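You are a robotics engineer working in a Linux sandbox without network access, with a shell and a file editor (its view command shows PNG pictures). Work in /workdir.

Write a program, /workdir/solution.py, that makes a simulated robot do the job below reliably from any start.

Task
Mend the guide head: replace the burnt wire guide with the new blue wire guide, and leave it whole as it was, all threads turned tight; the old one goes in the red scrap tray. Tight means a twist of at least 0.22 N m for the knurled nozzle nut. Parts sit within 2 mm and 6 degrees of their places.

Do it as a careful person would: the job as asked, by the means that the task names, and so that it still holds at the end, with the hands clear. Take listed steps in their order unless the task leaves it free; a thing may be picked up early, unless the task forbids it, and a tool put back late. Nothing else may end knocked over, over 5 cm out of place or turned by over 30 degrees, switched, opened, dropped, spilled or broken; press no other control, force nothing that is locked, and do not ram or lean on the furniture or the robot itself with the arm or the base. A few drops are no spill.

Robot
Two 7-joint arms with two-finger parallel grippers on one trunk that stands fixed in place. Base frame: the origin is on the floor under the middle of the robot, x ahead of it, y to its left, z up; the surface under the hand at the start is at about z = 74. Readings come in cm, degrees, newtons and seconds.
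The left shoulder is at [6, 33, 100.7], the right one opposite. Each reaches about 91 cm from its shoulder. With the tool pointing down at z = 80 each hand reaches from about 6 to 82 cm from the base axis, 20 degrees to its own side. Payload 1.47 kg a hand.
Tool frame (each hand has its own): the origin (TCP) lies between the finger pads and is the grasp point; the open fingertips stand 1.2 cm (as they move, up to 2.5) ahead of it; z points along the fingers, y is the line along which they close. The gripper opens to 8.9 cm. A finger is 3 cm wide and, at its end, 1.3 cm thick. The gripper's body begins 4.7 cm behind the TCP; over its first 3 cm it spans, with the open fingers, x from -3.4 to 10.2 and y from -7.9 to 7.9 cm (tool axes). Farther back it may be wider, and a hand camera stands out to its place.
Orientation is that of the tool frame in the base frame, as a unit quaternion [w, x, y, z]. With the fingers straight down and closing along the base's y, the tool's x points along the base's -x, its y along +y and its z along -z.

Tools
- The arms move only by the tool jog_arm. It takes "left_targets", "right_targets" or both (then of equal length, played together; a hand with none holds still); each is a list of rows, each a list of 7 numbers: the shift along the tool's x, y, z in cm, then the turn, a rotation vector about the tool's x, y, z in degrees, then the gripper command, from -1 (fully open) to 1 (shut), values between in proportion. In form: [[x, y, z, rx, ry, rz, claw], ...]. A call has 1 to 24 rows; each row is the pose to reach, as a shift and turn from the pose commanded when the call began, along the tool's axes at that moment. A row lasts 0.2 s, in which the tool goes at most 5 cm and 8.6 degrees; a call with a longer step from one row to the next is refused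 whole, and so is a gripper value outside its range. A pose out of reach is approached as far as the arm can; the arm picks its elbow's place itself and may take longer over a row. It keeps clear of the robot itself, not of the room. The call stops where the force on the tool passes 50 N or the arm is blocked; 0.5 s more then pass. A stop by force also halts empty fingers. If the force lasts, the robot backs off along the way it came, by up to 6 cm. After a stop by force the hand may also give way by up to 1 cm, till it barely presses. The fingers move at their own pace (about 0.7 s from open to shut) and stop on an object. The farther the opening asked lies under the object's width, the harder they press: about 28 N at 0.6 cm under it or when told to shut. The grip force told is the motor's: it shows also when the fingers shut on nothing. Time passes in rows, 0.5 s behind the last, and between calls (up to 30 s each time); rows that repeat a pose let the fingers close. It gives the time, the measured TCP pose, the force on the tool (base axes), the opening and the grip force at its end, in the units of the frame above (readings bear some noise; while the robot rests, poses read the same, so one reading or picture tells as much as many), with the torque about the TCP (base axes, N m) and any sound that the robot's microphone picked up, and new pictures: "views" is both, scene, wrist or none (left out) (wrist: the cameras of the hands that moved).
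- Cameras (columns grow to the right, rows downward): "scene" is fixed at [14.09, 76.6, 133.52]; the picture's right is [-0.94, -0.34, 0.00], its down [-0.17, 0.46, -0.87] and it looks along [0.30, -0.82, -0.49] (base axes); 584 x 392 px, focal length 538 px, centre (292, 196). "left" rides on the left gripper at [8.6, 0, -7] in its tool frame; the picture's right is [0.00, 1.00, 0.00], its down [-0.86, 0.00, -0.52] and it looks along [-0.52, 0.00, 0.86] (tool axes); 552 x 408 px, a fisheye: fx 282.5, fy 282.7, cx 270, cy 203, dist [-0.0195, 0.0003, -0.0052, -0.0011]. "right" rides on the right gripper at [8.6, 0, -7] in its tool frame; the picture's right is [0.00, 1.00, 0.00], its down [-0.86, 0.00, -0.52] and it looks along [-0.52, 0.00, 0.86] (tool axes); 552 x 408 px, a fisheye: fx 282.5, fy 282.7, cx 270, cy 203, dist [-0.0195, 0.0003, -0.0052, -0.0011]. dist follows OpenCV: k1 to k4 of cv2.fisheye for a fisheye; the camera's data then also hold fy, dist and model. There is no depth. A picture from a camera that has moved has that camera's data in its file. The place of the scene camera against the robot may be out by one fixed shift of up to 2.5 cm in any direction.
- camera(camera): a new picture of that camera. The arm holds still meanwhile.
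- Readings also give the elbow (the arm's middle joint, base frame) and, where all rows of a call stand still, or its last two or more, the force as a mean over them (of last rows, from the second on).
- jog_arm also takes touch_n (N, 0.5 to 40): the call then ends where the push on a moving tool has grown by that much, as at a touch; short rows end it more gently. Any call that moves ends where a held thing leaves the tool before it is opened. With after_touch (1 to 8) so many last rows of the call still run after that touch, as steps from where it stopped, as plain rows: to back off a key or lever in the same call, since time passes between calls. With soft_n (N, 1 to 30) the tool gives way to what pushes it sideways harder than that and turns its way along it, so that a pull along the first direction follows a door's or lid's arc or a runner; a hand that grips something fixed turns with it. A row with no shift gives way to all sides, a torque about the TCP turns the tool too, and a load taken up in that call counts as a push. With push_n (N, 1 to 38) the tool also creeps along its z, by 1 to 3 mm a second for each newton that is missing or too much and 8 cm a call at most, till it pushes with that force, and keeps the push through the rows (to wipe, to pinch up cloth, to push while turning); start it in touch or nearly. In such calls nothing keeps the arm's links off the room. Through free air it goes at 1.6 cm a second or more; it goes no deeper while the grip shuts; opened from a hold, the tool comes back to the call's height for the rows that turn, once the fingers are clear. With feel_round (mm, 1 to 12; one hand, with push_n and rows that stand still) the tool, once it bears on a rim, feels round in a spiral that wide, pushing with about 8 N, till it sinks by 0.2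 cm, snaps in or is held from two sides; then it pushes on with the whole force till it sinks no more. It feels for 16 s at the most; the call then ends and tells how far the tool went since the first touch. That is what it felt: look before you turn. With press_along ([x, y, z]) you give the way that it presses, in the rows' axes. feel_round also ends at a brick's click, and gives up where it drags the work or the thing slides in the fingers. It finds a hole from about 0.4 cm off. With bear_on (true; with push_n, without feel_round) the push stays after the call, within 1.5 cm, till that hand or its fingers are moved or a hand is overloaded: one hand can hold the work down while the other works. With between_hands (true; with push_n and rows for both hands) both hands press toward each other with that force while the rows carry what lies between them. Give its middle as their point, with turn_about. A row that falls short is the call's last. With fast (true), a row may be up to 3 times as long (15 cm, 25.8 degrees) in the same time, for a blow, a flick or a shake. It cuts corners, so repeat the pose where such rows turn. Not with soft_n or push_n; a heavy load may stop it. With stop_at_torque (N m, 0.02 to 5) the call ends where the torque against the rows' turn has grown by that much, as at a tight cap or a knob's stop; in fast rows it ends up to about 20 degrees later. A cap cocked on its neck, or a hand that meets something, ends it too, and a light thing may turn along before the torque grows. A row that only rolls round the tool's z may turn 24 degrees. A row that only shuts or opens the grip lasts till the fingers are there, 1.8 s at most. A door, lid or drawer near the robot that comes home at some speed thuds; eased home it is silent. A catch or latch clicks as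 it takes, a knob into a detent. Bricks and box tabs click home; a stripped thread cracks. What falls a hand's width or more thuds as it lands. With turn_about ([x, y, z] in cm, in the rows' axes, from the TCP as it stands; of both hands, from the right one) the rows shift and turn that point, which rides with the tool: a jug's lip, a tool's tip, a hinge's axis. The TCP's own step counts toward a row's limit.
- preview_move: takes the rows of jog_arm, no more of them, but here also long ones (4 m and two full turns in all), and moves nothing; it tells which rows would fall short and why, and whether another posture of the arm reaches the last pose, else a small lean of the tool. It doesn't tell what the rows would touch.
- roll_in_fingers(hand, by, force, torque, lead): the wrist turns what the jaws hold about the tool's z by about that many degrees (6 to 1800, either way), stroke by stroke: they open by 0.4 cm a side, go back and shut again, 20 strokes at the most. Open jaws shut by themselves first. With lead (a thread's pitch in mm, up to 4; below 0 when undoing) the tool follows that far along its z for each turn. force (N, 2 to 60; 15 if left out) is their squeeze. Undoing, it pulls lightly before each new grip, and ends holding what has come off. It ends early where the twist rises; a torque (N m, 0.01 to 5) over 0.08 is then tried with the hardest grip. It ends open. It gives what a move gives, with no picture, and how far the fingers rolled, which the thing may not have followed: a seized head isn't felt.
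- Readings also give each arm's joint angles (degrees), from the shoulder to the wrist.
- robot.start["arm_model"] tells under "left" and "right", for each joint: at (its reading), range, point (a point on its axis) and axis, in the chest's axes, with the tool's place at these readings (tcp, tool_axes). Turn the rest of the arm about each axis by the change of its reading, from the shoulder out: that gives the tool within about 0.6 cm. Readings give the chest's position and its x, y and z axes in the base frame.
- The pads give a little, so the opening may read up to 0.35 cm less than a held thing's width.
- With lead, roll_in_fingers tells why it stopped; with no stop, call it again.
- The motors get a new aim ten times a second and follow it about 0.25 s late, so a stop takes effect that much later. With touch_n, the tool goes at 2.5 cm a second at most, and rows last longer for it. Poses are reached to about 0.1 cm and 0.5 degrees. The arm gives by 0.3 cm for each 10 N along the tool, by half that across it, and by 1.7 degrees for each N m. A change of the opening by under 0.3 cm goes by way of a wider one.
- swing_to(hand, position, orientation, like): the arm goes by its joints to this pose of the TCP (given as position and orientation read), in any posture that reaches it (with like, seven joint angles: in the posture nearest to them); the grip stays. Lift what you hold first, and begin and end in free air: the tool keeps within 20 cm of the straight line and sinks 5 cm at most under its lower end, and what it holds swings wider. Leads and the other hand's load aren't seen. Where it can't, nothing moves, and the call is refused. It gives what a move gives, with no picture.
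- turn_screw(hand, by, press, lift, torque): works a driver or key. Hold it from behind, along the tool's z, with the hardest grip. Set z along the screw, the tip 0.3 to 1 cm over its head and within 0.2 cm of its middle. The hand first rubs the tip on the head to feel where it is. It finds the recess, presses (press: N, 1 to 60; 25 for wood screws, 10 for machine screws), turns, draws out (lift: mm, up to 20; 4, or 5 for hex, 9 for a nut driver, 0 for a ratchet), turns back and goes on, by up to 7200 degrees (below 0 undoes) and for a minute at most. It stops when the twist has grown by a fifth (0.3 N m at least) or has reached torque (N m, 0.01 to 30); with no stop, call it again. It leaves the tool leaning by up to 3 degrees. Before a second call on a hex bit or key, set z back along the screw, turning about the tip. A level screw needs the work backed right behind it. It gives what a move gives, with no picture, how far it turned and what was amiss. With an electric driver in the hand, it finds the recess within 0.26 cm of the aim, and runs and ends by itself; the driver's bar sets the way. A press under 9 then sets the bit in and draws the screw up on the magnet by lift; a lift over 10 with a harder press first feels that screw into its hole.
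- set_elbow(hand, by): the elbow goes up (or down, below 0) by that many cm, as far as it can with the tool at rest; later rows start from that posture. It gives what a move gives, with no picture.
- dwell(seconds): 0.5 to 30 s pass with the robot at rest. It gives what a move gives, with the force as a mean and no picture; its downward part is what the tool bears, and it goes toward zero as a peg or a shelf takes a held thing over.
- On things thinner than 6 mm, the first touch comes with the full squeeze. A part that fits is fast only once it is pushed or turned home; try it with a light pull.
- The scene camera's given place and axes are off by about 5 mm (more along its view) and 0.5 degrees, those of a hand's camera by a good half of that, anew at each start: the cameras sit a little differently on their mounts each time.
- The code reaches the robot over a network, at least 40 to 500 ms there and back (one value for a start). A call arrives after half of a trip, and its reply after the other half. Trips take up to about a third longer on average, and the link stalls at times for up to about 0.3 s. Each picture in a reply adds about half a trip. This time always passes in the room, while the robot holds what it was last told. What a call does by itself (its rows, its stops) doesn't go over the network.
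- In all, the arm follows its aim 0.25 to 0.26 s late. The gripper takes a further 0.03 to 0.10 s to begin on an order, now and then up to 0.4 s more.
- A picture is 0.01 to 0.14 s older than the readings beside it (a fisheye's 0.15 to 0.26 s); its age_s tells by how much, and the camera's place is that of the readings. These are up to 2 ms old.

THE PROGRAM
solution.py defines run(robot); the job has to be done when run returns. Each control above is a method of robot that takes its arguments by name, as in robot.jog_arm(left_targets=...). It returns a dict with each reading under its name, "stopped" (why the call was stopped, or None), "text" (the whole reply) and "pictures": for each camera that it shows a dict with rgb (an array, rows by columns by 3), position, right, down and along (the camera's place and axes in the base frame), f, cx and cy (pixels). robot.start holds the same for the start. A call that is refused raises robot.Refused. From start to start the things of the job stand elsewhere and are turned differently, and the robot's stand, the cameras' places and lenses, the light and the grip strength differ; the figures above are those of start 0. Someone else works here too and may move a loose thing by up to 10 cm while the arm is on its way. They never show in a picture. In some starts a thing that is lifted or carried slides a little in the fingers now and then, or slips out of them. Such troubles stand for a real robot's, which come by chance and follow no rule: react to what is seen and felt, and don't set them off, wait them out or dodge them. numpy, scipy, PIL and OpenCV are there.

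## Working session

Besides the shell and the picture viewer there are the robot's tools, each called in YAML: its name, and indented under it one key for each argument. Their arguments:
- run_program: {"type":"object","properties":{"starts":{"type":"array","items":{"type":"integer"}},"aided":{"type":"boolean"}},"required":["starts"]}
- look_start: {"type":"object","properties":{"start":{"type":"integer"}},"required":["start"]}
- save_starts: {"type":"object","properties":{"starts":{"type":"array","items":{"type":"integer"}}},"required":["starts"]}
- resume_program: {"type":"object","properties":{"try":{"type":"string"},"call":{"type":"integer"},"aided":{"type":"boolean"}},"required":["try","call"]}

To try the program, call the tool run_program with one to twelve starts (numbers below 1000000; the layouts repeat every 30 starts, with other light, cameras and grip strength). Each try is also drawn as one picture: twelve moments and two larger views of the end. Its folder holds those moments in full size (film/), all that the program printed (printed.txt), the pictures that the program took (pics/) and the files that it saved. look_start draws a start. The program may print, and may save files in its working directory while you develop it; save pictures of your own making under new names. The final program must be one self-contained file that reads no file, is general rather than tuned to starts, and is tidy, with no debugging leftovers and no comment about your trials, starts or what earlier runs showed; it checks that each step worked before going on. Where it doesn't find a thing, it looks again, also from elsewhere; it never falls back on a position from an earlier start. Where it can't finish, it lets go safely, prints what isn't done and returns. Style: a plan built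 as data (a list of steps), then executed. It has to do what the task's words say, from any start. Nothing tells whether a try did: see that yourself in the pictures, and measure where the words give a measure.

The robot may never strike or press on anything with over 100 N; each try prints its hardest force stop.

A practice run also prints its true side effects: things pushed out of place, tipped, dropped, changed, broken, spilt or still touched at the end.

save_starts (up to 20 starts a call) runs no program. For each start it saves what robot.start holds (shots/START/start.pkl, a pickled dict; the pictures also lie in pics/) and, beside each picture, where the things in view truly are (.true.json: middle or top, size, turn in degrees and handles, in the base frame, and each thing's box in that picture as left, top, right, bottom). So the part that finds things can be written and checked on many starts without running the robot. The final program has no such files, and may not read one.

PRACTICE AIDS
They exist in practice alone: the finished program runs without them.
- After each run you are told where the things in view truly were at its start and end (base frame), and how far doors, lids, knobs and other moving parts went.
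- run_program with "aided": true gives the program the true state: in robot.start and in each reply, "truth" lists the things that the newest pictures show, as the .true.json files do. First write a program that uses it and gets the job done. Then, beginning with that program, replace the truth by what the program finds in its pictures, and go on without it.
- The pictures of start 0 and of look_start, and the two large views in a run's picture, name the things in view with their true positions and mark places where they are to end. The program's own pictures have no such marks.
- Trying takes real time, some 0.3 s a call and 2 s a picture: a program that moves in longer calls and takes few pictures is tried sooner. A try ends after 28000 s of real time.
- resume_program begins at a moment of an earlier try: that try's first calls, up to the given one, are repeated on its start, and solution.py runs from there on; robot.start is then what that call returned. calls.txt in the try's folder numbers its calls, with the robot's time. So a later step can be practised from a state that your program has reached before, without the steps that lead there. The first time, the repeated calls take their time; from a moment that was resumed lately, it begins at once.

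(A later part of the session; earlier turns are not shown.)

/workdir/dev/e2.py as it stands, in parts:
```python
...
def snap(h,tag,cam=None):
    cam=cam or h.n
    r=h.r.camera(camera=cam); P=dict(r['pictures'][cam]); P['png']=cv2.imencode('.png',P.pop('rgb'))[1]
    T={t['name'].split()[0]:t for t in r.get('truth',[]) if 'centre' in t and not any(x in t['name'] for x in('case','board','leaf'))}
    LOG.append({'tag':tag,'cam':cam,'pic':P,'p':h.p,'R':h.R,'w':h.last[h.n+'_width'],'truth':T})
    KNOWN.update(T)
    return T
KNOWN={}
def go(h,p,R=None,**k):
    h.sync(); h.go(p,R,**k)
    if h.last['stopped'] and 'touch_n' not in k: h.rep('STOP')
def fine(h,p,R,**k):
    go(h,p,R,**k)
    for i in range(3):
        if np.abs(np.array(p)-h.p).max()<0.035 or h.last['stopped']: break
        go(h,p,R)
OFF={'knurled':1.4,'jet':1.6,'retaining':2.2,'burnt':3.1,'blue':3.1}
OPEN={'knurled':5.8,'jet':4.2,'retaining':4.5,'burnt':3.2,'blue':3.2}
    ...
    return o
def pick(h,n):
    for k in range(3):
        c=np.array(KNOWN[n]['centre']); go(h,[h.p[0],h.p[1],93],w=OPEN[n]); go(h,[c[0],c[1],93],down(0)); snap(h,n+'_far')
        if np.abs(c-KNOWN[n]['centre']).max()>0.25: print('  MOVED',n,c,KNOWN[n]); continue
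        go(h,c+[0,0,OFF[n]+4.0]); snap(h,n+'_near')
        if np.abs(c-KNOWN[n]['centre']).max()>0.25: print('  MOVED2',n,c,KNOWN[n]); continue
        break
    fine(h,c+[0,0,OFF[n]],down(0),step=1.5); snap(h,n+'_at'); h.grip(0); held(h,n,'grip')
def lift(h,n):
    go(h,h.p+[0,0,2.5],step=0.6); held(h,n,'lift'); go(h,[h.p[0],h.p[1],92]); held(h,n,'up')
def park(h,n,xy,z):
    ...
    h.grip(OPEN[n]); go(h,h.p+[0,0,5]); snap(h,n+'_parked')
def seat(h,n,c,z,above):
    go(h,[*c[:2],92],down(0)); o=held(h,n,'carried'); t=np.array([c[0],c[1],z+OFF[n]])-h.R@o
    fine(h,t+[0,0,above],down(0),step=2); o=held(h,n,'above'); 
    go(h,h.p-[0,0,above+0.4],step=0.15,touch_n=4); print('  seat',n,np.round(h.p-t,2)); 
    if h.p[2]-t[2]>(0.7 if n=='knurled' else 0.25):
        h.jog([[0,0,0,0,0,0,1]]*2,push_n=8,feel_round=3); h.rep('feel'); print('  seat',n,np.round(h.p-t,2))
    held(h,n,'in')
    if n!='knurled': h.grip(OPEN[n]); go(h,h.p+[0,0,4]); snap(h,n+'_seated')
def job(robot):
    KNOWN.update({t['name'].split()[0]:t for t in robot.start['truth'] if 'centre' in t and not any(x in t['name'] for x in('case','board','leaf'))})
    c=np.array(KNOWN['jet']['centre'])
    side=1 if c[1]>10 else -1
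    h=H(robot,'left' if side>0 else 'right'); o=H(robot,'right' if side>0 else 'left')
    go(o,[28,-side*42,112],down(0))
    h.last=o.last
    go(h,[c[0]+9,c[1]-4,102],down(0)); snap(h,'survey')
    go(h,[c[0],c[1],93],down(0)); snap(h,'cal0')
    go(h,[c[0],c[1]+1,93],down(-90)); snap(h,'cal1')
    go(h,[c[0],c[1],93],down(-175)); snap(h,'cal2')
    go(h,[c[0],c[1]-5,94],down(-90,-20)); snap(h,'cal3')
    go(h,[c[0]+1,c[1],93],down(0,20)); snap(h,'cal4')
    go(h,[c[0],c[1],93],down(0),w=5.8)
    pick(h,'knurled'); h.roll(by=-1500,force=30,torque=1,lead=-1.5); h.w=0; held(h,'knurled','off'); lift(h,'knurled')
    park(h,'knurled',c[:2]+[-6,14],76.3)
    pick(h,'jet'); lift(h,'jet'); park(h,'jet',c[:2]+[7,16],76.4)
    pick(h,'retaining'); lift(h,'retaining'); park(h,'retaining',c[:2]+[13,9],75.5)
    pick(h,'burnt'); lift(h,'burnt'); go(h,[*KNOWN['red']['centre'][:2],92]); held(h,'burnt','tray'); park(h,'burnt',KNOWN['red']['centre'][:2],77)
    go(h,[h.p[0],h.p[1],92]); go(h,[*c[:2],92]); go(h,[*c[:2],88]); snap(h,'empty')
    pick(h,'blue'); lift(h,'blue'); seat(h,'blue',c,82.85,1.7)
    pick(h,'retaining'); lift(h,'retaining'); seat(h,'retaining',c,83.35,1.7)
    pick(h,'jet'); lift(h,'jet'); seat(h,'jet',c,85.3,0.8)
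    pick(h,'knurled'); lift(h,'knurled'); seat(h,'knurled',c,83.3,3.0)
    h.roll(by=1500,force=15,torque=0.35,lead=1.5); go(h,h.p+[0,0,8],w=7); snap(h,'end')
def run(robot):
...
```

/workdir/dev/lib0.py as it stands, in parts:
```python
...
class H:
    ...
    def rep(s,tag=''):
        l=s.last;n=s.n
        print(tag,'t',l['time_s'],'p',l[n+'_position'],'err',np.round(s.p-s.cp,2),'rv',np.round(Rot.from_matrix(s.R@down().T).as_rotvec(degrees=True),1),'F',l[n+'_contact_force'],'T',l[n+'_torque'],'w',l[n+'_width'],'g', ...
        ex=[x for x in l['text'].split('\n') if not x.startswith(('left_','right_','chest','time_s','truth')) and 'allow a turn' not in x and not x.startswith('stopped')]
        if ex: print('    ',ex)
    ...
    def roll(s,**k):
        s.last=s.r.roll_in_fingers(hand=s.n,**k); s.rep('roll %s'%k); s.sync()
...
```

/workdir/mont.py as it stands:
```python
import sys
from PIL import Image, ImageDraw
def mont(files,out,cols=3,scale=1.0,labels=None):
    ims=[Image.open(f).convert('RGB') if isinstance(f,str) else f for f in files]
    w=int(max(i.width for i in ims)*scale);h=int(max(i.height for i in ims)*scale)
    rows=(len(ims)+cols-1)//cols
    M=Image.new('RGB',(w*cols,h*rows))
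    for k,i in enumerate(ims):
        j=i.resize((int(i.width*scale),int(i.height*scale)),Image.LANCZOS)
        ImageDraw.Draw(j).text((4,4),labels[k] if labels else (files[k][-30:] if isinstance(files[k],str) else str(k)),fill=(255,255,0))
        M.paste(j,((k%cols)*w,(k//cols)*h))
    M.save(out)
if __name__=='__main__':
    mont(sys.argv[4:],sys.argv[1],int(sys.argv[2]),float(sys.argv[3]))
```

run_program:
  starts: [1,2,4,5,9,12]
  aided: true

```text
start 1: the program ran to its end; ended at 114 s after 35 calls; force stops 0; side effects: none; picture: runs/009_start1/film.png
truly, at the start (base frame, cm): blue wire guide middle [51.5, -5.4, 76.4], turned 108.0 degrees; jet nozzle middle [33.0, 8.0, 85.3], turned -90.0 degrees; knurled nozzle nut middle [33.0, 8.0, 83.3], turned -90.0 degrees; red scrap tray top [34.2, -5.9, 75.4], turned 75.0 degrees; guide head middle [33.0, 8.0, 78.9], turned -90.0 degrees; red scrap tray middle [34.2, -5.9, 76.2], turned 75.0 degrees; guide kit board middle [37.0, 8.0, 75.4], turned -90.0 degrees; guide head leaflet middle [69.7, 17.8, 87.3], turned -97.0 degrees; red parts case middle [43.0, -40.5, 74.8], turned 7.0 degrees; blue parts case middle [29.0, -41.0, 74.8], turned -8.0 degrees
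truly, at the end (base frame, cm): blue wire guide middle [51.5, -5.4, 76.4], turned 108.0 degrees; jet nozzle middle [32.7, 7.8, 85.3], turned -84.0 degrees; knurled nozzle nut middle [32.7, 7.8, 83.6], turned 118.0 degrees; red scrap tray top [34.2, -5.9, 75.4], turned 75.0 degrees; guide head middle [32.7, 7.8, 78.9], turned -90.0 degrees; guide kit board middle [37.0, 8.0, 75.4], turned -90.0 degrees; red scrap tray middle [34.2, -5.9, 76.2], turned 75.0 degrees; guide head leaflet middle [69.7, 17.8, 87.3], turned -97.0 degrees
roll {'by': -1500, 'force': 30, 'torque': 1, 'lead': -1.5} t 107.3 p [33.0, 8.0, 85.07] err [0.   0.   0.37] rv [ 0.3 -0.5 29.3] F [0.1, -0.2, -0.1] T [-0.04, -0.03, 0.02] w 6.76 g 0.1 J7 -146.2 stop 
     ['fingers rolled: -930.0', 'strokes: 6']
   knurled lift in hand [-0.05 -0.02  1.23] tilt 0 w 4.44
STOP t 110.9 p [33.19, 8.36, 92.86] err [0. 0. 0.] rv [ 1.3 -2.  29.7] F [0.8, -0.4, 0.0] T [0.02, 0.01, 0.0] w 0.02 g 21.1 J7 -149.9 stop stopped in row 3 (right hand): the held thing left the tool; the comma
   knurled up in hand [ 1.06 -0.36  7.82] tilt 0 w 0.02
LOST knurled up [33.16  8.31 92.78] {'name': 'knurled nozzle nut', 'centre': [32.7, 7.8, 83.6], 'size': [4.4, 4.4, 2.6], 'yaw': 118.0, 'tilt': 0, 'foot_top_z': [82.4, 84.9]}

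start 2: the program ran to its end; ended at 135 s after 54 calls; force stops 0; side effects: guide body was pushed out of place; picture: runs/009_start2/film.png
truly, at the start (base frame, cm): blue wire guide middle [50.4, -3.7, 76.4], turned 100.0 degrees; jet nozzle middle [33.0, 3.0, 85.3], turned -90.0 degrees; knurled nozzle nut middle [33.0, 3.0, 83.3], turned -90.0 degrees; red scrap tray top [31.0, -14.0, 75.4], turned -90.0 degrees; guide head middle [33.0, 3.0, 78.9], turned -90.0 degrees; guide kit board middle [37.0, 3.0, 75.4], turned -90.0 degrees; guide head leaflet middle [69.2, 8.3, 87.3], turned -90.0 degrees; red scrap tray middle [31.0, -14.0, 76.2], turned -90.0 degrees; red parts case middle [43.0, -45.5, 74.8], turned 7.0 degrees; blue parts case middle [29.0, -46.0, 74.8], turned -8.0 degrees
truly, at the end (base frame, cm): blue wire guide middle [50.4, -3.7, 76.4], turned 100.0 degrees; jet nozzle middle [29.2, 13.4, 85.3], turned -132.0 degrees; knurled nozzle nut middle [29.2, 13.5, 83.7], turned 109.0 degrees; red scrap tray top [31.0, -14.0, 75.4], turned -90.0 degrees; guide head middle [29.2, 13.5, 78.9], turned -137.0 degrees; guide kit board middle [37.0, 3.0, 75.4], turned -90.0 degrees; red scrap tray middle [31.0, -14.0, 76.2], turned -90.0 degrees; guide head leaflet middle [69.2, 8.3, 87.3], turned -90.0 degrees
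roll {'by': -1500, 'force': 30, 'torque': 1, 'lead': -1.5} t 106.6 p [33.01, 2.98, 85.1] err [ 0.01 -0.02  0.4 ] rv [ 1.1 -0.2 69.7] F [0.1, 0.8, 0.7] T [-0.02, 0.04, -0.03] w 6.71 g 0.2 J7 -154.0 stop 
     ['fingers rolled: -970.0', 'strokes: 6']
   knurled lift in hand [0.14 0.11 0.85] tilt 1 w 4.44
   knurled up in hand [-0.06 -0.03  0.65] tilt 1 w 4.44
   knurled carried in hand [-0.05  0.05  0.74] tilt 1 w 4.44
   knurled low in hand [-0.01  0.05  0.67] tilt 1 w 4.44
   jet grip in hand [0.5  0.17 3.5 ] tilt 0 w 0.0
LOST jet grip [29.69 13.16 90.41] {'name': 'jet nozzle', 'centre': [29.2, 13.4, 85.3], 'size': [3.2, 3.2, 2.8], 'yaw': -132.0, 'tilt': 0, 'foot_top_z': [83.9, 86.7]}

start 4: the program ran to its end; ended at 114 s after 35 calls; force stops 0; side effects: none; picture: runs/009_start4/film.png
truly, at the start (base frame, cm): blue wire guide middle [47.8, -1.1, 76.4], turned -76.0 degrees; jet nozzle middle [38.0, 8.0, 85.3], turned -90.0 degrees; knurled nozzle nut middle [38.0, 8.0, 83.3], turned -90.0 degrees; red scrap tray top [57.8, -6.8, 75.3], turned -120.0 degrees; guide head middle [38.0, 8.0, 78.9], turned -90.0 degrees; guide kit board middle [42.0, 8.0, 75.4], turned -90.0 degrees; red scrap tray middle [57.9, -6.8, 76.1], turned -120.0 degrees; blue parts case middle [34.0, -41.0, 74.8], turned -8.0 degrees
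truly, at the end (base frame, cm): blue wire guide middle [47.8, -1.1, 76.4], turned -76.0 degrees; jet nozzle middle [37.8, 7.7, 85.3], turned -93.0 degrees; knurled nozzle nut middle [37.8, 7.7, 83.6], turned 110.0 degrees; red scrap tray top [57.8, -6.8, 75.3], turned -120.0 degrees; guide head middle [37.8, 7.7, 78.9], turned -91.0 degrees; guide kit board middle [42.0, 8.0, 75.4], turned -90.0 degrees; red scrap tray middle [57.9, -6.8, 76.1], turned -120.0 degrees; guide head leaflet middle [76.6, 10.9, 87.3], turned -86.0 degrees
roll {'by': -1500, 'force': 30, 'torque': 1, 'lead': -1.5} t 107.0 p [38.01, 8.03, 84.97] err [0.01 0.03 0.27] rv [-0.2 -0.3 20.9] F [-0.9, 0.5, -0.2] T [0.01, 0.01, -0.02] w 6.71 g 0.1 J7 -140.1 stop 
     ['fingers rolled: -920.0', 'strokes: 6']
   knurled lift in hand [-0.02  0.01  1.61] tilt 0 w 4.43
STOP t 110.5 p [38.21, 8.63, 92.76] err [0. 0. 0.] rv [ 0.7 -1.8 21. ] F [-0.6, 0.0, 0.5] T [0.04, 0.01, 0.01] w 0.0 g 22.0 J7 -142.8 stop stopped in row 3 (right hand): the held thing left the tool; the comma
   knurled up in hand [ 1.02 -0.78  7.73] tilt 0 w 0.0
LOST knurled up [38.15  8.56 92.62] {'name': 'knurled nozzle nut', 'centre': [37.8, 7.7, 83.6], 'size': [4.4, 4.4, 2.6], 'yaw': 110.0, 'tilt': 0, 'foot_top_z': [82.4, 84.9]}

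start 5: the program ran to its end; ended at 109 s after 35 calls; force stops 0; side effects: none; picture: runs/009_start5/film.png
truly, at the start (base frame, cm): blue wire guide middle [45.5, 8.2, 76.4], turned -2.0 degrees; jet nozzle middle [33.0, 8.0, 85.3], turned -90.0 degrees; knurled nozzle nut middle [33.0, 8.0, 83.3], turned -90.0 degrees; red scrap tray top [42.6, -14.9, 75.4], turned -127.0 degrees; red scrap tray middle [42.6, -14.9, 76.2], turned -127.0 degrees; guide head middle [33.0, 8.0, 78.9], turned -90.0 degrees; guide kit board middle [37.0, 8.0, 75.4], turned -90.0 degrees; guide head leaflet middle [69.0, 20.0, 87.3], turned -84.0 degrees
truly, at the end (base frame, cm): blue wire guide middle [45.5, 8.2, 76.4], turned -2.0 degrees; jet nozzle middle [32.8, 7.8, 85.3], turned -90.0 degrees; knurled nozzle nut middle [32.8, 7.8, 83.6], turned 120.0 degrees; red scrap tray top [42.6, -14.9, 75.4], turned -127.0 degrees; guide head middle [32.8, 7.8, 78.9], turned -91.0 degrees; guide kit board middle [37.0, 8.0, 75.4], turned -90.0 degrees; red scrap tray middle [42.6, -14.9, 76.2], turned -127.0 degrees; guide head leaflet middle [69.0, 20.0, 87.3], turned -84.0 degrees
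roll {'by': -1500, 'force': 30, 'torque': 1, 'lead': -1.5} t 103.4 p [32.99, 8.03, 85.14] err [-0.01  0.03  0.44] rv [-0.6  0.1 30.7] F [0.4, -0.8, 0.1] T [0.01, -0.03, 0.04] w 6.71 g 0.0 J7 -146.7 stop 
     ['fingers rolled: -930.0', 'strokes: 6']
   knurled off in hand [-0.   -0.02  0.14] tilt 0 w 6.71
   knurled lift in hand [-0.04  0.04  1.71] tilt 0 w 4.43
STOP t 106.5 p [33.03, 8.61, 92.64] err [0. 0. 0.] rv [ 0.  -1.  30.9] F [-0.5, 0.0, 0.9] T [0.0, 0.0, -0.03] w 0.0 g 23.1 J7 -149.6 stop stopped in row 3 (right hand): the held thing left the tool; the comma
   knurled up in hand [ 0.77 -0.53  7.63] tilt 0 w 0.0
LOST knurled up [33.01  8.54 92.5 ] {'name': 'knurled nozzle nut', 'centre': [32.8, 7.8, 83.6], 'size': [4.4, 4.4, 2.6], 'yaw': 120.0, 'tilt': 0, 'foot_top_z': [82.4, 84.9]}

start 9: the program ran to its end; ended at 119 s after 35 calls; force stops 0; side effects: none; picture: runs/009_start9/film.png
truly, at the start (base frame, cm): blue wire guide middle [34.3, -8.3, 76.4], turned 178.0 degrees; jet nozzle middle [33.0, 8.0, 85.3], turned -90.0 degrees; knurled nozzle nut middle [33.0, 8.0, 83.3], turned -90.0 degrees; red scrap tray top [53.0, -4.6, 75.3], turned 108.0 degrees; guide head middle [33.0, 8.0, 78.9], turned -90.0 degrees; guide kit board middle [37.0, 8.0, 75.4], turned -90.0 degrees; red scrap tray middle [53.1, -4.6, 76.1], turned 108.0 degrees; red parts case middle [43.0, -40.5, 74.8], turned 7.0 degrees; blue parts case middle [29.0, -41.0, 74.8], turned -8.0 degrees; guide head leaflet middle [75.6, 4.2, 87.3], turned -91.0 degrees
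truly, at the end (base frame, cm): blue wire guide middle [34.3, -8.3, 76.4], turned 178.0 degrees; jet nozzle middle [31.4, 9.0, 85.3], turned -86.0 degrees; knurled nozzle nut middle [31.3, 9.0, 83.6], turned 120.0 degrees; red scrap tray top [53.0, -4.6, 75.2], turned 108.0 degrees; guide head middle [31.3, 9.0, 78.9], turned -94.0 degrees; guide kit board middle [37.0, 8.0, 75.4], turned -90.0 degrees; red scrap tray middle [53.1, -4.6, 76.1], turned 108.0 degrees; guide head leaflet middle [75.6, 4.2, 87.3], turned -91.0 degrees
roll {'by': -1500, 'force': 30, 'torque': 1, 'lead': -1.5} t 110.7 p [33.01, 8.01, 85.04] err [0.01 0.01 0.34] rv [-0.3 -0.5 30.7] F [-0.4, 0.3, 1.4] T [-0.01, -0.02, 0.02] w 6.71 g 0.0 J7 -146.8 stop 
     ['fingers rolled: -930.0', 'strokes: 6']
   knurled lift in hand [0.04 0.01 0.72] tilt 1 w 4.44
STOP t 115.3 p [32.95, 8.5, 95.18] err [0. 0. 0.] rv [-0.1 -2.  30.7] F [1.1, -0.6, -0.8] T [0.04, 0.05, -0.03] w 0.0 g 22.5 J7 -150.3 stop stopped in row 3 (right hand): the held thing left the tool; the comma
   knurled up in hand [ 1.54  1.4  10.12] tilt 0 w 0.0
LOST knurled up [32.85  8.5  95.13] {'name': 'knurled nozzle nut', 'centre': [31.3, 9.0, 83.6], 'size': [4.4, 4.4, 2.6], 'yaw': 120.0, 'tilt': 0, 'foot_top_z': [82.4, 84.9]}

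start 12: the program ran to its end; ended at 100 s after 35 calls; force stops 0; side effects: none; picture: runs/009_start12/film.png
truly, at the start (base frame, cm): blue wire guide middle [38.2, 2.6, 76.4], turned 140.0 degrees; jet nozzle middle [33.0, 13.0, 85.3], turned -90.0 degrees; knurled nozzle nut middle [33.0, 13.0, 83.3], turned -90.0 degrees; red scrap tray top [41.6, -7.8, 75.4], turned 159.0 degrees; guide head middle [33.0, 13.0, 78.9], turned -90.0 degrees; red scrap tray middle [41.6, -7.8, 76.2], turned 159.0 degrees; guide kit board middle [37.0, 13.0, 75.4], turned -90.0 degrees
truly, at the end (base frame, cm): blue wire guide middle [38.2, 2.6, 76.4], turned 140.0 degrees; jet nozzle middle [32.4, 13.3, 85.3], turned -91.0 degrees; knurled nozzle nut middle [32.4, 13.3, 83.7], turned 160.0 degrees; red scrap tray top [41.6, -7.8, 75.4], turned 159.0 degrees; guide head middle [32.4, 13.3, 78.9], turned -90.0 degrees; guide kit board middle [37.0, 13.0, 75.4], turned -90.0 degrees; red scrap tray middle [41.6, -7.8, 76.2], turned 159.0 degrees; guide head leaflet middle [70.1, 9.2, 87.3], turned -93.0 degrees; blue parts case middle [29.0, -36.0, 74.8], turned -8.0 degrees; brown mailer left inner wall middle [33.1, -47.6, 74.1], turned to 0.0 degrees (shut 90.0, open 0.0); brown mailer left wall top middle [33.1, -50.8, 74.1], turned to 0.0 degrees (shut 90.0, open 0.0); brown mailer left outer wall middle [33.1, -54.0, 74.1], turned to -0.0 degrees (shut 90.0, open 0.0); brown mailer left front ear middle [25.1, -55.0, 74.1], turned to -0.0 degrees (shut 90.0, open 0.0); red parts case middle [43.0, -35.5, 74.8], turned 7.0 degrees; brown mailer left back ear middle [41.1, -55.0, 74.1], turned to 0.0 degrees (shut 90.0, open 0.0); brown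 mailer front wall middle [25.0, -66.0, 74.1], turned to -0.0 degrees (shut 90.0, open 0.0)
truly, parts that move: brown mailer left inner wall turns from 90 (shut) to 0 (open) degrees: 0 at the start, 0 to 0 on the way, 0 at the end; brown mailer left wall top turns from 90 (shut) to 0 (open) degrees: 0 at the start, 0 to 0 on the way, 0 at the end; brown mailer left outer wall turns from 90 (shut) to 0 (open) degrees: -0 at the start, -0 to -0 on the way, -0 at the end; brown mailer left front ear turns from 90 (shut) to 0 (open) degrees: -0 at the start, -0 to -0 on the way, -0 at the end; brown mailer left back ear turns from 90 (shut) to 0 (open) degrees: 0 at the start, 0 to 0 on the way, 0 at the end; brown mailer front wall turns from 90 (shut) to 0 (open) degrees: -0 at the start, -0 to -0 on the way, -0 at the end
roll {'by': -1500, 'force': 30, 'torque': 1, 'lead': -1.5} t 93.7 p [33.02, 13.04, 85.16] err [0.02 0.04 0.46] rv [  -0.     0.8 -109.5] F [-0.3, -0.2, 0.3] T [-0.03, 0.0, 0.03] w 6.72 g 0.0 J7 104.9 stop 
     ['fingers rolled: -970.0', 'strokes: 6']
   knurled lift in hand [-0.04  0.05  1.64] tilt 0 w 4.43
STOP t 96.9 p [33.23, 12.85, 91.52] err [0. 0. 0.] rv [   0.7   -0.5 -109.7] F [-0.1, 0.4, -0.7] T [-0.02, 0.04, 0.01] w 0.0 g 21.7 J7 104.0 stop stopped in row 3 (left hand): the held thing left the tool; the comman
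   knurled up in hand [ 0.12 -1.03  6.41] tilt 0 w 0.0
LOST knurled up [33.13 12.92 91.33] {'name': 'knurled nozzle nut', 'centre': [32.4, 13.3, 83.7], 'size': [4.4, 4.4, 2.6], 'yaw': 160.0, 'tilt': 0, 'foot_top_z': [82.4, 84.9]}
```

```bash
cd /workdir/dev; python3 - <<'E'
s=open('e2.py').read()
s=s.replace("""    pick(h,'knurled'); h.roll(by=-1500,force=30,torque=1,lead=-1.5); h.w=0;""","""    pick(h,'knurled')
    for i in range(4):
        h.roll(by=-1500,force=20,lead=-1.5,**({'torque':0.8} if i==0 else {}))
        if 'come off' in (h.last['stopped'] or ''): break
    h.w=0;""")
s=s.replace("go(h,h.p+[0,0,2.5],step=0.6);","go(h,h.p+[0,0,2.5],step=0.4,touch_n=5); (h.last['stopped'] and h.rep('lift stop'));")
s=s.replace("    h.roll(by=1500,force=15,torque=0.35,lead=1.5); go","""    for i in range(3):
        h.roll(by=1500,force=15,torque=0.35,lead=1.5)
        if h.last['stopped']: break
    go""")
s=s.replace("LOG=[]","""LOG=[]
OUT=open('out.txt','w')
def print(*a): OUT.write(' '.join(str(x) for x in a)+'\\n'); OUT.flush()""")
s=s.replace("    KNOWN.update(T)\n","""    for n in T:
        if n in KNOWN and n in ('guide','red','blue') and not tag.startswith(n) and np.abs(np.array(T[n]['centre'])-KNOWN[n]['centre']).max()>0.15: print('  SHIFT',tag,n,KNOWN[n]['centre'],T[n]['centre'],T[n]['yaw'])
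    KNOWN.update(T)
""")
s=s.replace("def pick(h,n):\n","def pick(h,n):\n    print('pick',n,h.last['time_s'])\n")
s=s.replace("def seat(h,n,c,z,above):\n","def seat(h,n,c,z,above):\n    c=np.array(KNOWN['guide']['centre'])\n")
open('e2.py','w').write(s)
E
cat lib0.py e2.py > ../solution.py
```

```text
(no output)
```

run_program:
  starts: [1,2,4,5,9,12]
  aided: true

```text
start 1: the program ran to its end; ended at 298 s after 36 calls; force stops 0; side effects: guide nozzle is still touched; picture: runs/010_start1/film.png
truly, at the start (base frame, cm): blue wire guide middle [51.5, -5.4, 76.4], turned 108.0 degrees; jet nozzle middle [33.0, 8.0, 85.3], turned -90.0 degrees; knurled nozzle nut middle [33.0, 8.0, 83.3], turned -90.0 degrees; red scrap tray top [34.2, -5.9, 75.4], turned 75.0 degrees; guide head middle [33.0, 8.0, 78.9], turned -90.0 degrees; red scrap tray middle [34.2, -5.9, 76.2], turned 75.0 degrees; guide kit board middle [37.0, 8.0, 75.4], turned -90.0 degrees; guide head leaflet middle [69.7, 17.8, 87.3], turned -97.0 degrees; red parts case middle [43.0, -40.5, 74.8], turned 7.0 degrees; blue parts case middle [29.0, -41.0, 74.8], turned -8.0 degrees
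truly, at the end (base frame, cm): blue wire guide middle [51.5, -5.4, 76.4], turned 108.0 degrees; jet nozzle middle [32.6, 7.7, 85.7], turned -74.0 degrees; knurled nozzle nut middle [32.7, 7.7, 83.7], turned -17.0 degrees; red scrap tray top [34.2, -5.9, 75.4], turned 75.0 degrees; guide head middle [32.7, 7.7, 78.9], turned -80.0 degrees; guide kit board middle [37.0, 8.0, 75.4], turned -90.0 degrees; red scrap tray middle [34.2, -5.9, 76.2], turned 75.0 degrees; guide head leaflet middle [69.7, 17.8, 87.3], turned -97.0 degrees

start 2: the program ran to its end; ended at 424 s after 229 calls; force stops 0; side effects: none; picture: runs/010_start2/film.png
truly, at the start (base frame, cm): blue wire guide middle [50.4, -3.7, 76.4], turned 100.0 degrees; jet nozzle middle [33.0, 3.0, 85.3], turned -90.0 degrees; knurled nozzle nut middle [33.0, 3.0, 83.3], turned -90.0 degrees; red scrap tray top [31.0, -14.0, 75.4], turned -90.0 degrees; guide head middle [33.0, 3.0, 78.9], turned -90.0 degrees; guide kit board middle [37.0, 3.0, 75.4], turned -90.0 degrees; guide head leaflet middle [69.2, 8.3, 87.3], turned -90.0 degrees; red scrap tray middle [31.0, -14.0, 76.2], turned -90.0 degrees; red parts case middle [43.0, -45.5, 74.8], turned 7.0 degrees; blue parts case middle [29.0, -46.0, 74.8], turned -8.0 degrees
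truly, at the end (base frame, cm): blue wire guide middle [33.0, 3.0, 82.8], turned 99.0 degrees; jet nozzle middle [33.0, 3.0, 85.3], turned -90.0 degrees; knurled nozzle nut middle [33.0, 3.0, 83.3], turned 90.0 degrees; burnt wire guide middle [31.0, -14.1, 76.8], turned -89.0 degrees; red scrap tray top [31.0, -14.0, 75.4], turned -90.0 degrees; guide head middle [33.0, 3.0, 78.9], turned -89.0 degrees; guide kit board middle [37.0, 3.0, 75.4], turned -90.0 degrees; red scrap tray middle [31.0, -14.0, 76.2], turned -90.0 degrees; guide head leaflet middle [69.2, 8.3, 87.3], turned -90.0 degrees
truly, parts that move: brown mailer left inner wall turns from 90 (shut) to 0 (open) degrees: 0 at the start, 0 to 0 on the way, 0 at the end

start 4: the program ran to its end; ended at 275 s after 150 calls; force stops 1, the hardest at 53 N; side effects: none; picture: runs/010_start4/film.png
truly, at the start (base frame, cm): blue wire guide middle [47.8, -1.1, 76.4], turned -76.0 degrees; jet nozzle middle [38.0, 8.0, 85.3], turned -90.0 degrees; knurled nozzle nut middle [38.0, 8.0, 83.3], turned -90.0 degrees; red scrap tray top [57.8, -6.8, 75.3], turned -120.0 degrees; guide head middle [38.0, 8.0, 78.9], turned -90.0 degrees; guide kit board middle [42.0, 8.0, 75.4], turned -90.0 degrees; red scrap tray middle [57.9, -6.8, 76.1], turned -120.0 degrees; blue parts case middle [34.0, -41.0, 74.8], turned -8.0 degrees
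truly, at the end (base frame, cm): blue wire guide middle [38.0, 8.0, 82.8], turned -76.0 degrees; retaining ring middle [50.0, 16.7, 75.5], turned -90.0 degrees; jet nozzle middle [44.9, 24.0, 76.4], turned -90.0 degrees; knurled nozzle nut middle [32.0, 22.0, 76.3], turned -69.0 degrees; burnt wire guide middle [61.1, -6.1, 75.8], turned -60.0 degrees; red scrap tray top [57.8, -6.8, 75.3], turned -120.0 degrees; guide kit board middle [42.0, 8.0, 75.4], turned -90.0 degrees; guide head middle [38.0, 8.0, 78.9], turned -90.0 degrees; red scrap tray middle [58.0, -6.8, 76.1], turned -120.0 degrees; guide head leaflet middle [76.6, 10.9, 87.3], turned -86.0 degrees

start 5: the program ran to its end; ended at 419 s after 230 calls; force stops 0; side effects: none; picture: runs/010_start5/film.png
truly, at the start (base frame, cm): blue wire guide middle [45.5, 8.2, 76.4], turned -2.0 degrees; jet nozzle middle [33.0, 8.0, 85.3], turned -90.0 degrees; knurled nozzle nut middle [33.0, 8.0, 83.3], turned -90.0 degrees; red scrap tray top [42.6, -14.9, 75.4], turned -127.0 degrees; red scrap tray middle [42.6, -14.9, 76.2], turned -127.0 degrees; guide head middle [33.0, 8.0, 78.9], turned -90.0 degrees; guide kit board middle [37.0, 8.0, 75.4], turned -90.0 degrees; guide head leaflet middle [69.0, 20.0, 87.3], turned -84.0 degrees
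truly, at the end (base frame, cm): blue wire guide middle [33.0, 8.0, 82.8], turned -3.0 degrees; jet nozzle middle [33.0, 8.0, 85.3], turned -86.0 degrees; knurled nozzle nut middle [33.0, 8.0, 83.3], turned 52.0 degrees; burnt wire guide middle [42.6, -14.8, 76.8], turned -89.0 degrees; red scrap tray top [42.6, -14.9, 75.4], turned -127.0 degrees; guide head middle [33.0, 8.0, 78.9], turned -90.0 degrees; guide kit board middle [37.0, 8.0, 75.4], turned -90.0 degrees; red scrap tray middle [42.6, -14.9, 76.2], turned -127.0 degrees; guide head leaflet middle [69.0, 20.0, 87.3], turned -84.0 degrees
truly, parts that move: brown mailer left inner wall turns from 90 (shut) to 0 (open) degrees: 0 at the start, 0 to 0 on the way, 0 at the end; brown mailer left wall top turns from 90 (shut) to 0 (open) degrees: 0 at the start, 0 to 0 on the way, 0 at the end

start 9: the program ran to its end; ended at 423 s after 224 calls; force stops 0; side effects: none; picture: runs/010_start9/film.png
truly, at the start (base frame, cm): blue wire guide middle [34.3, -8.3, 76.4], turned 178.0 degrees; jet nozzle middle [33.0, 8.0, 85.3], turned -90.0 degrees; knurled nozzle nut middle [33.0, 8.0, 83.3], turned -90.0 degrees; red scrap tray top [53.0, -4.6, 75.3], turned 108.0 degrees; guide head middle [33.0, 8.0, 78.9], turned -90.0 degrees; guide kit board middle [37.0, 8.0, 75.4], turned -90.0 degrees; red scrap tray middle [53.1, -4.6, 76.1], turned 108.0 degrees; red parts case middle [43.0, -40.5, 74.8], turned 7.0 degrees; blue parts case middle [29.0, -41.0, 74.8], turned -8.0 degrees; guide head leaflet middle [75.6, 4.2, 87.3], turned -91.0 degrees
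truly, at the end (base frame, cm): blue wire guide middle [32.9, 8.0, 82.8], turned 178.0 degrees; jet nozzle middle [33.0, 8.0, 85.3], turned -90.0 degrees; knurled nozzle nut middle [33.0, 8.0, 83.3], turned -93.0 degrees; burnt wire guide middle [56.5, -7.4, 75.7], turned 118.0 degrees; red scrap tray top [53.1, -4.6, 75.2], turned 109.0 degrees; guide head middle [33.0, 8.0, 78.9], turned -90.0 degrees; guide kit board middle [37.0, 8.0, 75.4], turned -90.0 degrees; red scrap tray middle [53.3, -4.6, 76.1], turned 109.0 degrees; guide head leaflet middle [75.6, 4.2, 87.3], turned -91.0 degrees
truly, parts that move: brown mailer left inner wall turns from 90 (shut) to 0 (open) degrees: 0 at the start, 0 to 0 on the way, 0 at the end

start 12: the program ran to its end; ended at 300 s after 218 calls; force stops 0; side effects: guide worn was dropped, not set down; picture: runs/010_start12/film.png
truly, at the start (base frame, cm): blue wire guide middle [38.2, 2.6, 76.4], turned 140.0 degrees; jet nozzle middle [33.0, 13.0, 85.3], turned -90.0 degrees; knurled nozzle nut middle [33.0, 13.0, 83.3], turned -90.0 degrees; red scrap tray top [41.6, -7.8, 75.4], turned 159.0 degrees; guide head middle [33.0, 13.0, 78.9], turned -90.0 degrees; red scrap tray middle [41.6, -7.8, 76.2], turned 159.0 degrees; guide kit board middle [37.0, 13.0, 75.4], turned -90.0 degrees
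truly, at the end (base frame, cm): retaining ring middle [32.9, 13.0, 83.3], turned -90.0 degrees; jet nozzle middle [33.0, 13.0, 85.3], turned -90.0 degrees; knurled nozzle nut middle [26.8, 27.3, 76.3], turned -88.0 degrees; burnt wire guide middle [38.8, -1.4, 76.4], turned -96.0 degrees; red scrap tray top [41.6, -7.8, 75.4], turned 159.0 degrees; guide head middle [33.0, 13.0, 78.9], turned -90.0 degrees; guide kit board middle [37.0, 13.0, 75.4], turned -90.0 degrees; blue parts case middle [29.0, -36.0, 74.8], turned -8.0 degrees; brown mailer left inner wall middle [33.1, -47.6, 74.1], turned to 0.0 degrees (shut 90.0, open 0.0); red scrap tray middle [41.6, -7.8, 76.2], turned 159.0 degrees; brown mailer left wall top middle [33.1, -50.8, 74.1], turned to 0.0 degrees (shut 90.0, open 0.0); brown mailer left outer wall middle [33.1, -54.0, 74.1], turned to -0.0 degrees (shut 90.0, open 0.0); brown mailer left front ear middle [25.1, -55.0, 74.1], turned to -0.0 degrees (shut 90.0, open 0.0); red parts case middle [43.0, -35.5, 74.8], turned 7.0 degrees; brown mailer left back ear middle [41.1, -55.0, 74.1], turned to 0.0 degrees (shut 90.0, open 0.0); brown mailer front wall middle [25.0, -66.0, 74.1], turned to -0.0 degrees (shut 90.0, open 0.0)
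truly, parts that move: brown mailer left inner wall turns from 90 (shut) to 0 (open) degrees: 0 at the start, 0 to 0 on the way, 0 at the end; brown mailer left wall top turns from 90 (shut) to 0 (open) degrees: 0 at the start, 0 to 0 on the way, 0 at the end; brown mailer left outer wall turns from 90 (shut) to 0 (open) degrees: -0 at the start, -0 to -0 on the way, -0 at the end; brown mailer left front ear turns from 90 (shut) to 0 (open) degrees: -0 at the start, -0 to -0 on the way, -0 at the end; brown mailer left back ear turns from 90 (shut) to 0 (open) degrees: 0 at the start, 0 to 0 on the way, 0 at the end; brown mailer front wall turns from 90 (shut) to 0 (open) degrees: -0 at the start, -0 to -0 on the way, -0 at the end
```

```bash
cd /workdir; for d in runs/010_*; do echo == $d; grep -v '^pick' $d/out.txt | sed -E 's/ err \[[^]]*\] rv \[[^]]*\]//; s/ J7 [-0-9.]*//' | cut -c1-200; done
```

```text
== runs/010_start1
roll {'by': -1500, 'force': 20, 'lead': -1.5, 'torque': 0.8} t 105.1 p [32.98, 8.01, 85.06] F [0.3, -0.1, 0.5] T [0.0, -0.03, -0.02] w 6.75 g 0.1 stop 
     ['fingers rolled: -930.0', 'strokes: 6']
roll {'by': -1500, 'force': 20, 'lead': -1.5} t 184.4 p [33.03, 8.02, 85.37] F [0.9, -0.4, -0.1] T [0.02, -0.01, -0.02] w 6.65 g 0.0 stop 
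     ['fingers rolled: -635.0', 'strokes: 8']
roll {'by': -1500, 'force': 20, 'lead': -1.5} t 258.5 p [32.69, 7.75, 86.92] F [0.5, 0.0, -0.2] T [-0.02, 0.03, -0.01] w 6.76 g 0.0 stop 
     ['fingers rolled: -911.0', 'strokes: 7']
roll {'by': -1500, 'force': 20, 'lead': -1.5} t 293.0 p [32.69, 7.69, 87.5] F [0.9, 0.5, 0.5] T [0.03, -0.02, 0.03] w 2.35 g 27.7 stop the grip shut on nothing
     ['fingers rolled: -91.0', 'strokes: 3']
  SHIFT knurled_off guide [33.0, 8.0, 78.9] [32.7, 7.7, 78.9] -80.0
   knurled off in hand [-0.02  0.03  2.4 ] tilt 0 w 2.35
lift stop t 294.6 p [32.69, 7.71, 87.92] F [0.6, 0.8, -1.3] T [0.04, -0.05, 0.0] w 2.35 g 28.2 stop stopped in row 3 (right hand): the force on the tool changed by as muc
   knurled lift in hand [-0.02  0.01  2.82] tilt 0 w 2.35
LOST knurled lift [32.69  7.7  87.92] {'name': 'knurled nozzle nut', 'centre': [32.7, 7.7, 83.7], 'size': [4.4, 4.4, 2.6], 'yaw': -17.0, 'tilt': 0, 'foot_top_z': [82.4, 85.0]}
== runs/010_start12
roll {'by': -1500, 'force': 20, 'lead': -1.5, 'torque': 0.8} t 92.0 p [32.97, 12.96, 85.21] F [-0.1, 0.3, -0.5] T [-0.01, -0.01, 0.01] w 6.72 g 0.0 stop 
     ['fingers rolled: -970.0', 'strokes: 6']
roll {'by': -1500, 'force': 20, 'lead': -1.5} t 125.3 p [33.01, 13.04, 85.9] F [0.0, 0.0, -1.8] T [-0.02, 0.02, 0.0] w 4.45 g 28.3 stop it has come off its thread and is still held
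     ['fingers rolled: -450.0', 'strokes: 4']
   knurled off in hand [-0.01 -0.03  0.2 ] tilt 1 w 4.45
   knurled lift in hand [-0.01  0.    0.19] tilt 1 w 4.45
   knurled carried in hand [0.01 0.03 0.17] tilt 1 w 4.45
   knurled low in hand [-0.01  0.01  0.16] tilt 1 w 4.45
  seat blue [0.02 0.06 0.01]
  seat retaining [-0.02 -0.02  0.06]
  seat jet [-0.01  0.04  0.04]
   knurled grip in hand [ 0.   -0.07  4.64] tilt 0 w 0.0
LOST knurled grip [26.8  27.36 82.34] {'name': 'knurled nozzle nut', 'centre': [26.8, 27.3, 76.3], 'size': [4.4, 4.4, 2.6], 'yaw': -88.0, 'tilt': 0, 'foot_top_z': [75.0, 77.5]}
== runs/010_start2
roll {'by': -1500, 'force': 20, 'lead': -1.5, 'torque': 0.8} t 106.2 p [33.0, 3.01, 85.03] F [0.0, -0.5, 0.1] T [-0.03, 0.01, 0.02] w 6.72 g 0.2 stop 
     ['fingers rolled: -970.0', 'strokes: 6']
roll {'by': -1500, 'force': 20, 'lead': -1.5} t 146.8 p [33.02, 2.9, 85.5] F [-0.7, 0.1, -1.8] T [-0.03, -0.03, -0.03] w 4.61 g 27.9 stop it has come off its thread and is still held
     ['fingers rolled: -361.0', 'strokes: 5']
  seat blue [-0.01  0.02 -0.02]
   retaining grip in hand [ 0.07  0.   -0.16] tilt 0 w 3.18
   retaining lift in hand [ 0.01 -0.07 -0.15] tilt 0 w 3.18
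  seat retaining [ 0.06  0.05 -0.  ]
   retaining in in hand [ 0.09  0.02 -0.15] tilt 0 w 3.18
  seat jet [-0.    0.01  0.08]
   knurled grip in hand [0.17 0.01 0.07] tilt 0 w 4.51
   knurled lift in hand [0.13 0.04 0.11] tilt 0 w 4.51
   knurled carried in hand [0.17 0.05 0.1 ] tilt 0 w 4.51
  seat knurled [-0.03  0.02  0.38]
   knurled in in hand [0.14 0.03 0.08] tilt 0 w 4.51
roll {'by': 1500, 'force': 15, 'torque': 0.35, 'lead': 1.5} t 422.3 p [32.99, 2.99, 84.72] F [-0.4, -0.6, 0.2] T [-0.01, 0.01, 0.01] w 6.72 g 0.0 stop the twist at the wrist rose to the torque asked f
     ['fingers rolled: 1084.0', 'strokes: 8']
== runs/010_start4
roll {'by': -1500, 'force': 20, 'lead': -1.5, 'torque': 0.8} t 103.0 p [37.96, 8.01, 85.14] F [0.5, 0.4, -0.2] T [0.0, -0.01, 0.01] w 6.72 g 0.1 stop 
     ['fingers rolled: -920.0', 'strokes: 6']
roll {'by': -1500, 'force': 20, 'lead': -1.5} t 149.3 p [37.99, 7.96, 85.83] F [0.0, 0.5, -1.6] T [-0.02, 0.0, -0.01] w 4.61 g 27.9 stop it has come off its thread and is still held
     ['fingers rolled: -271.0', 'strokes: 7']
  seat blue [ 0.03 -0.02 -0.02]
   retaining grip in hand [1.17 0.5  0.74] tilt 0 w 3.3
   retaining lift in hand [1.06 0.23 3.22] tilt 0 w 0.0
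LOST retaining lift [51.06 16.56 80.89] {'name': 'retaining ring', 'centre': [50.0, 16.7, 75.5], 'size': [3.2, 3.2, 1.1], 'yaw': -90.0, 'tilt': 0, 'foot_top_z': [75.0, 76.1]}
== runs/010_start5
roll {'by': -1500, 'force': 20, 'lead': -1.5, 'torque': 0.8} t 102.3 p [33.04, 8.02, 85.27] F [0.6, 0.1, -0.2] T [0.0, -0.01, -0.02] w 6.72 g 0.0 stop 
     ['fingers rolled: -930.0', 'strokes: 6']
roll {'by': -1500, 'force': 20, 'lead': -1.5} t 161.5 p [33.08, 7.9, 86.2] F [0.1, 0.4, -0.8] T [0.01, -0.02, 0.04] w 4.51 g 27.8 stop it has come off its thread and is still held
     ['fingers rolled: -730.0', 'strokes: 6']
   knurled off in hand [-0.12 -0.01  0.7 ] tilt 1 w 4.51
   knurled lift in hand [-0.01  0.04  0.7 ] tilt 1 w 4.51
   knurled up in hand [-0.11 -0.02  0.69] tilt 1 w 4.51
   knurled carried in hand [-0.02  0.01  0.67] tilt 1 w 4.51
   knurled low in hand [-0.02 -0.02  0.74] tilt 1 w 4.51
   burnt up in hand [ 0.   -0.    0.14] tilt 0 w 1.28
   burnt tray in hand [0.04 0.01 0.13] tilt 0 w 1.28
   blue grip in hand [-0.01 -0.02 -0.17] tilt 1 w 1.29
   blue lift in hand [ 0.07  0.   -0.15] tilt 1 w 1.29
  seat blue [0.01 0.03 1.19]
feel t 270.2 p [33.0, 7.91, 85.84] F [-0.6, 0.5, 0.0] T [0.02, 0.02, -0.01] w 1.29 g 27.9 stop stopped in row 2 (right hand): it sank and bears again, or is held fro
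     ['the right tool went since the first touch: [-0.04, -0.15, 0.0]']
  seat blue [-0.05 -0.15 -0.02]
   blue in in hand [ 0.02  0.03 -0.16] tilt 1 w 1.29
   retaining grip in hand [-0.02  0.02 -0.16] tilt 0 w 3.2
   retaining lift in hand [-0.   -0.03 -0.15] tilt 0 w 3.2
   retaining up in hand [-0.    0.   -0.17] tilt 0 w 3.2
   retaining above in hand [-0.    0.01 -0.16] tilt 0 w 3.2
  seat retaining [ 0.01 -0.03 -0.  ]
   jet up in hand [-0.02  0.02 -0.18] tilt 0 w 2.41
   jet carried in hand [-0.03  0.04 -0.18] tilt 0 w 2.41
  seat jet [-0.01  0.02  0.06]
  seat knurled [-0.    0.03  0.4 ]
roll {'by': 1500, 'force': 15, 'torque': 0.35, 'lead': 1.5} t 417.5 p [33.01, 8.03, 84.72] F [0.1, 0.0, -0.2] T [-0.01, 0.07, 0.0] w 6.76 g 0.1 stop the twist at the wrist rose to the torque asked for
     ['fingers rolled: 1080.0', 'strokes: 8']
== runs/010_start9
roll {'by': -1500, 'force': 20, 'lead': -1.5, 'torque': 0.8} t 109.5 p [32.99, 8.0, 85.14] F [-0.4, 0.3, 1.4] T [-0.01, -0.02, 0.02] w 6.71 g 0.0 stop 
     ['fingers rolled: -930.0', 'strokes: 6']
roll {'by': -1500, 'force': 20, 'lead': -1.5} t 126.9 p [32.92, 7.94, 85.68] F [0.1, 0.1, -0.7] T [0.04, -0.02, 0.03] w 4.43 g 28.2 stop it has come off its thread and is still held
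     ['fingers rolled: -190.0', 'strokes: 2']
   knurled lift in hand [0.   0.02 0.15] tilt 1 w 4.43
   knurled low in hand [-0.04  0.04  0.16] tilt 1 w 4.43
   burnt grip in hand [ 0.06  0.02 -0.17] tilt 1 w 1.29
   burnt lift in hand [ 0.12  0.   -0.16] tilt 1 w 1.29
   burnt up in hand [ 0.05 -0.02 -0.17] tilt 1 w 1.29
   burnt carried in hand [ 0.03  0.02 -0.15] tilt 0 w 1.29
   burnt low in hand [ 0.08  0.02 -0.21] tilt 0 w 1.29
  seat blue [ 0.   -0.01  0.06]
  seat retaining [-0.05  0.07 -0.05]
   jet up in hand [ 0.07 -0.02  0.16] tilt 0 w 2.39
  seat jet [ 0.03  0.02 -0.05]
  seat knurled [-0.06  0.04  0.43]
roll {'by': 1500, 'force': 15, 'torque': 0.35, 'lead': 1.5} t 420.9 p [33.01, 8.06, 84.81] F [-0.2, 0.4, 0.8] T [-0.03, -0.01, -0.02] w 6.72 g 0.1 stop the twist at the wrist rose to the torque asked 
     ['fingers rolled: 1080.0', 'strokes: 8']
```

```bash
cd /workdir; cat > lg.py <<'E'
import pickle,sys,numpy as np,cv2
from PIL import Image
from mont import mont
def load(d):
    L=pickle.load(open(d+'/log.pkl','rb'))
    for e in L: e['pic']['rgb']=cv2.imdecode(e['pic'].pop('png'),1)
    return L
if __name__=='__main__':
    L=load(sys.argv[1]); idx=eval(sys.argv[2]); 
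    for i in idx:
        e=L[i]; print(i,e['tag'],e['p'],e['w'],{k:(v['centre'],v['tilt']) for k,v in e['truth'].items() if k in sys.argv[3].split(',')})
    if len(sys.argv)>4: mont([Image.fromarray(L[i]['pic']['rgb']) for i in idx],'/tmp/m1.png',4,0.8,[f"{i} {L[i]['tag']}" for i in idx])
E
python3 lg.py runs/010_start4 "list(range(28,34))+list(range(-8,0))" retaining; python3 lg.py runs/010_start12 "range(36,48)" burnt,blue,red x; python3 lg.py runs/010_start12 "range(-6,0)" knurled
```

```text
28 retaining_grip [37.98  8.01 85.48] 3.21 {'retaining': ([38.0, 8.0, 83.3], 0)}
29 retaining_lift [38.06  8.03 87.89] 3.21 {'retaining': ([38.1, 8.0, 85.8], 0)}
30 retaining_up [38.02  8.08 92.12] 3.21 {'retaining': ([38.0, 8.1, 90.0], 0)}
31 retaining_carried [51.07 16.95 91.82] 3.21 {'retaining': ([51.0, 17.0, 89.7], 0)}
32 retaining_low [50.92 17.   78.95] 3.21 {'retaining': ([50.9, 17.0, 76.8], 0)}
33 retaining_parked [50.95 17.06 82.68] 4.52 {'retaining': ([50.9, 17.0, 75.5], 0)}
-8 blue_seated [37.95  7.98 89.92] 3.14 {'retaining': ([50.9, 17.0, 75.5], 0)}
-7 retaining_far [50.97 16.94 92.82] 4.43 {'retaining': ([50.9, 17.0, 75.5], 0)}
-6 retaining_near [50.99 17.06 81.67] 4.43 {'retaining': ([50.9, 17.0, 75.5], 0)}
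-5 retaining_at [50.98 16.96 78.22] 4.93 {'retaining': ([50.5, 15.8, 75.5], 0)}
-4 retaining_grip [51.18 16.46 78.55] 3.3 {'retaining': ([50.0, 16.9, 75.6], 0)}
-3 retaining_lift [51.06 16.56 80.92] 0.0 {'retaining': ([50.0, 16.7, 75.5], 0)}
-2 lost [51.06 16.56 80.89] 0.0 {'retaining': ([50.0, 16.7, 75.5], 0)}
-1 lost [51.06 16.56 80.89] 0.0 {'retaining': ([50.0, 16.7, 75.5], 0)}
36 burnt_at [32.98 12.95 85.94] 3.25 {'blue': ([38.2, 2.6, 76.4], 0), 'burnt': ([33.0, 13.0, 82.8], 0), 'red': ([41.6, -7.8, 76.2], 0)}
37 burnt_grip [32.98 12.96 85.96] 1.26 {'blue': ([38.2, 2.6, 76.4], 0), 'burnt': ([33.0, 13.0, 82.9], 1), 'red': ([41.6, -7.8, 76.2], 0)}
38 burnt_lift [33.03 12.92 88.39] 1.26 {'blue': ([38.2, 2.6, 76.4], 0), 'burnt': ([33.0, 12.9, 85.3], 1), 'red': ([41.6, -7.8, 76.2], 0)}
39 burnt_up [32.99 13.   92.06] 1.26 {'blue': ([38.2, 2.6, 76.4], 0), 'burnt': ([33.0, 13.0, 89.0], 1), 'red': ([41.6, -7.8, 76.2], 0)}
40 burnt_tray [38.83 -1.27 91.84] 1.26 {'blue': ([38.2, 2.6, 76.4], 0), 'burnt': ([38.8, -1.2, 88.8], 1), 'red': ([41.6, -7.8, 76.2], 0)}
41 burnt_carried [38.74 -1.39 91.77] 1.26 {'blue': ([38.2, 2.6, 76.4], 0), 'burnt': ([38.7, -1.4, 88.7], 1), 'red': ([41.6, -7.8, 76.2], 0)}
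42 burnt_low [38.78 -1.49 91.68] 1.26 {'blue': ([38.2, 2.6, 76.4], 0), 'burnt': ([38.8, -1.4, 88.6], 1), 'red': ([41.6, -7.8, 76.2], 0)}
43 burnt_parked [38.69 -1.54 93.5 ] 3.16 {'blue': ([38.2, 2.6, 76.4], 0), 'burnt': ([38.8, -1.4, 76.4], 0), 'red': ([41.6, -7.8, 76.2], 0)}
44 empty [33.   13.03 91.19] 3.16 {'blue': ([38.2, 2.6, 76.4], 0), 'burnt': ([38.8, -1.4, 76.4], 0), 'red': ([41.6, -7.8, 76.2], 0)}
45 blue_far [38.32  2.58 93.13] 3.16 {'blue': ([38.2, 2.6, 76.4], 0), 'burnt': ([38.8, -1.4, 76.4], 0), 'red': ([41.6, -7.8, 76.2], 0)}
46 blue_near [38.09  2.66 83.34] 3.16 {'blue': ([38.2, 2.6, 76.4], 0), 'burnt': ([38.8, -1.4, 76.4], 0), 'red': ([41.6, -7.8, 76.2], 0)}
47 blue_at [38.26  2.54 79.49] 3.16 {'blue': ([38.2, 2.6, 76.4], 0), 'burnt': ([38.8, -1.4, 76.4], 0), 'red': ([41.6, -7.8, 76.2], 0)}
-6 knurled_far [26.77 27.04 92.98] 5.79 {'knurled': ([26.8, 27.3, 76.3], 0)}
-5 knurled_near [26.78 27.35 82.32] 5.79 {'knurled': ([26.8, 27.3, 76.3], 0)}
-4 knurled_at [26.8  27.36 82.34] 5.79 {'knurled': ([26.8, 27.3, 76.3], 0)}
-3 knurled_grip [26.8  27.36 82.34] 0.0 {'knurled': ([26.8, 27.3, 76.3], 0)}
-2 lost [26.8  27.36 82.34] 0.0 {'knurled': ([26.8, 27.3, 76.3], 0)}
-1 lost [26.8  27.36 82.34] 0.0 {'knurled': ([26.8, 27.3, 76.3], 0)}
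```

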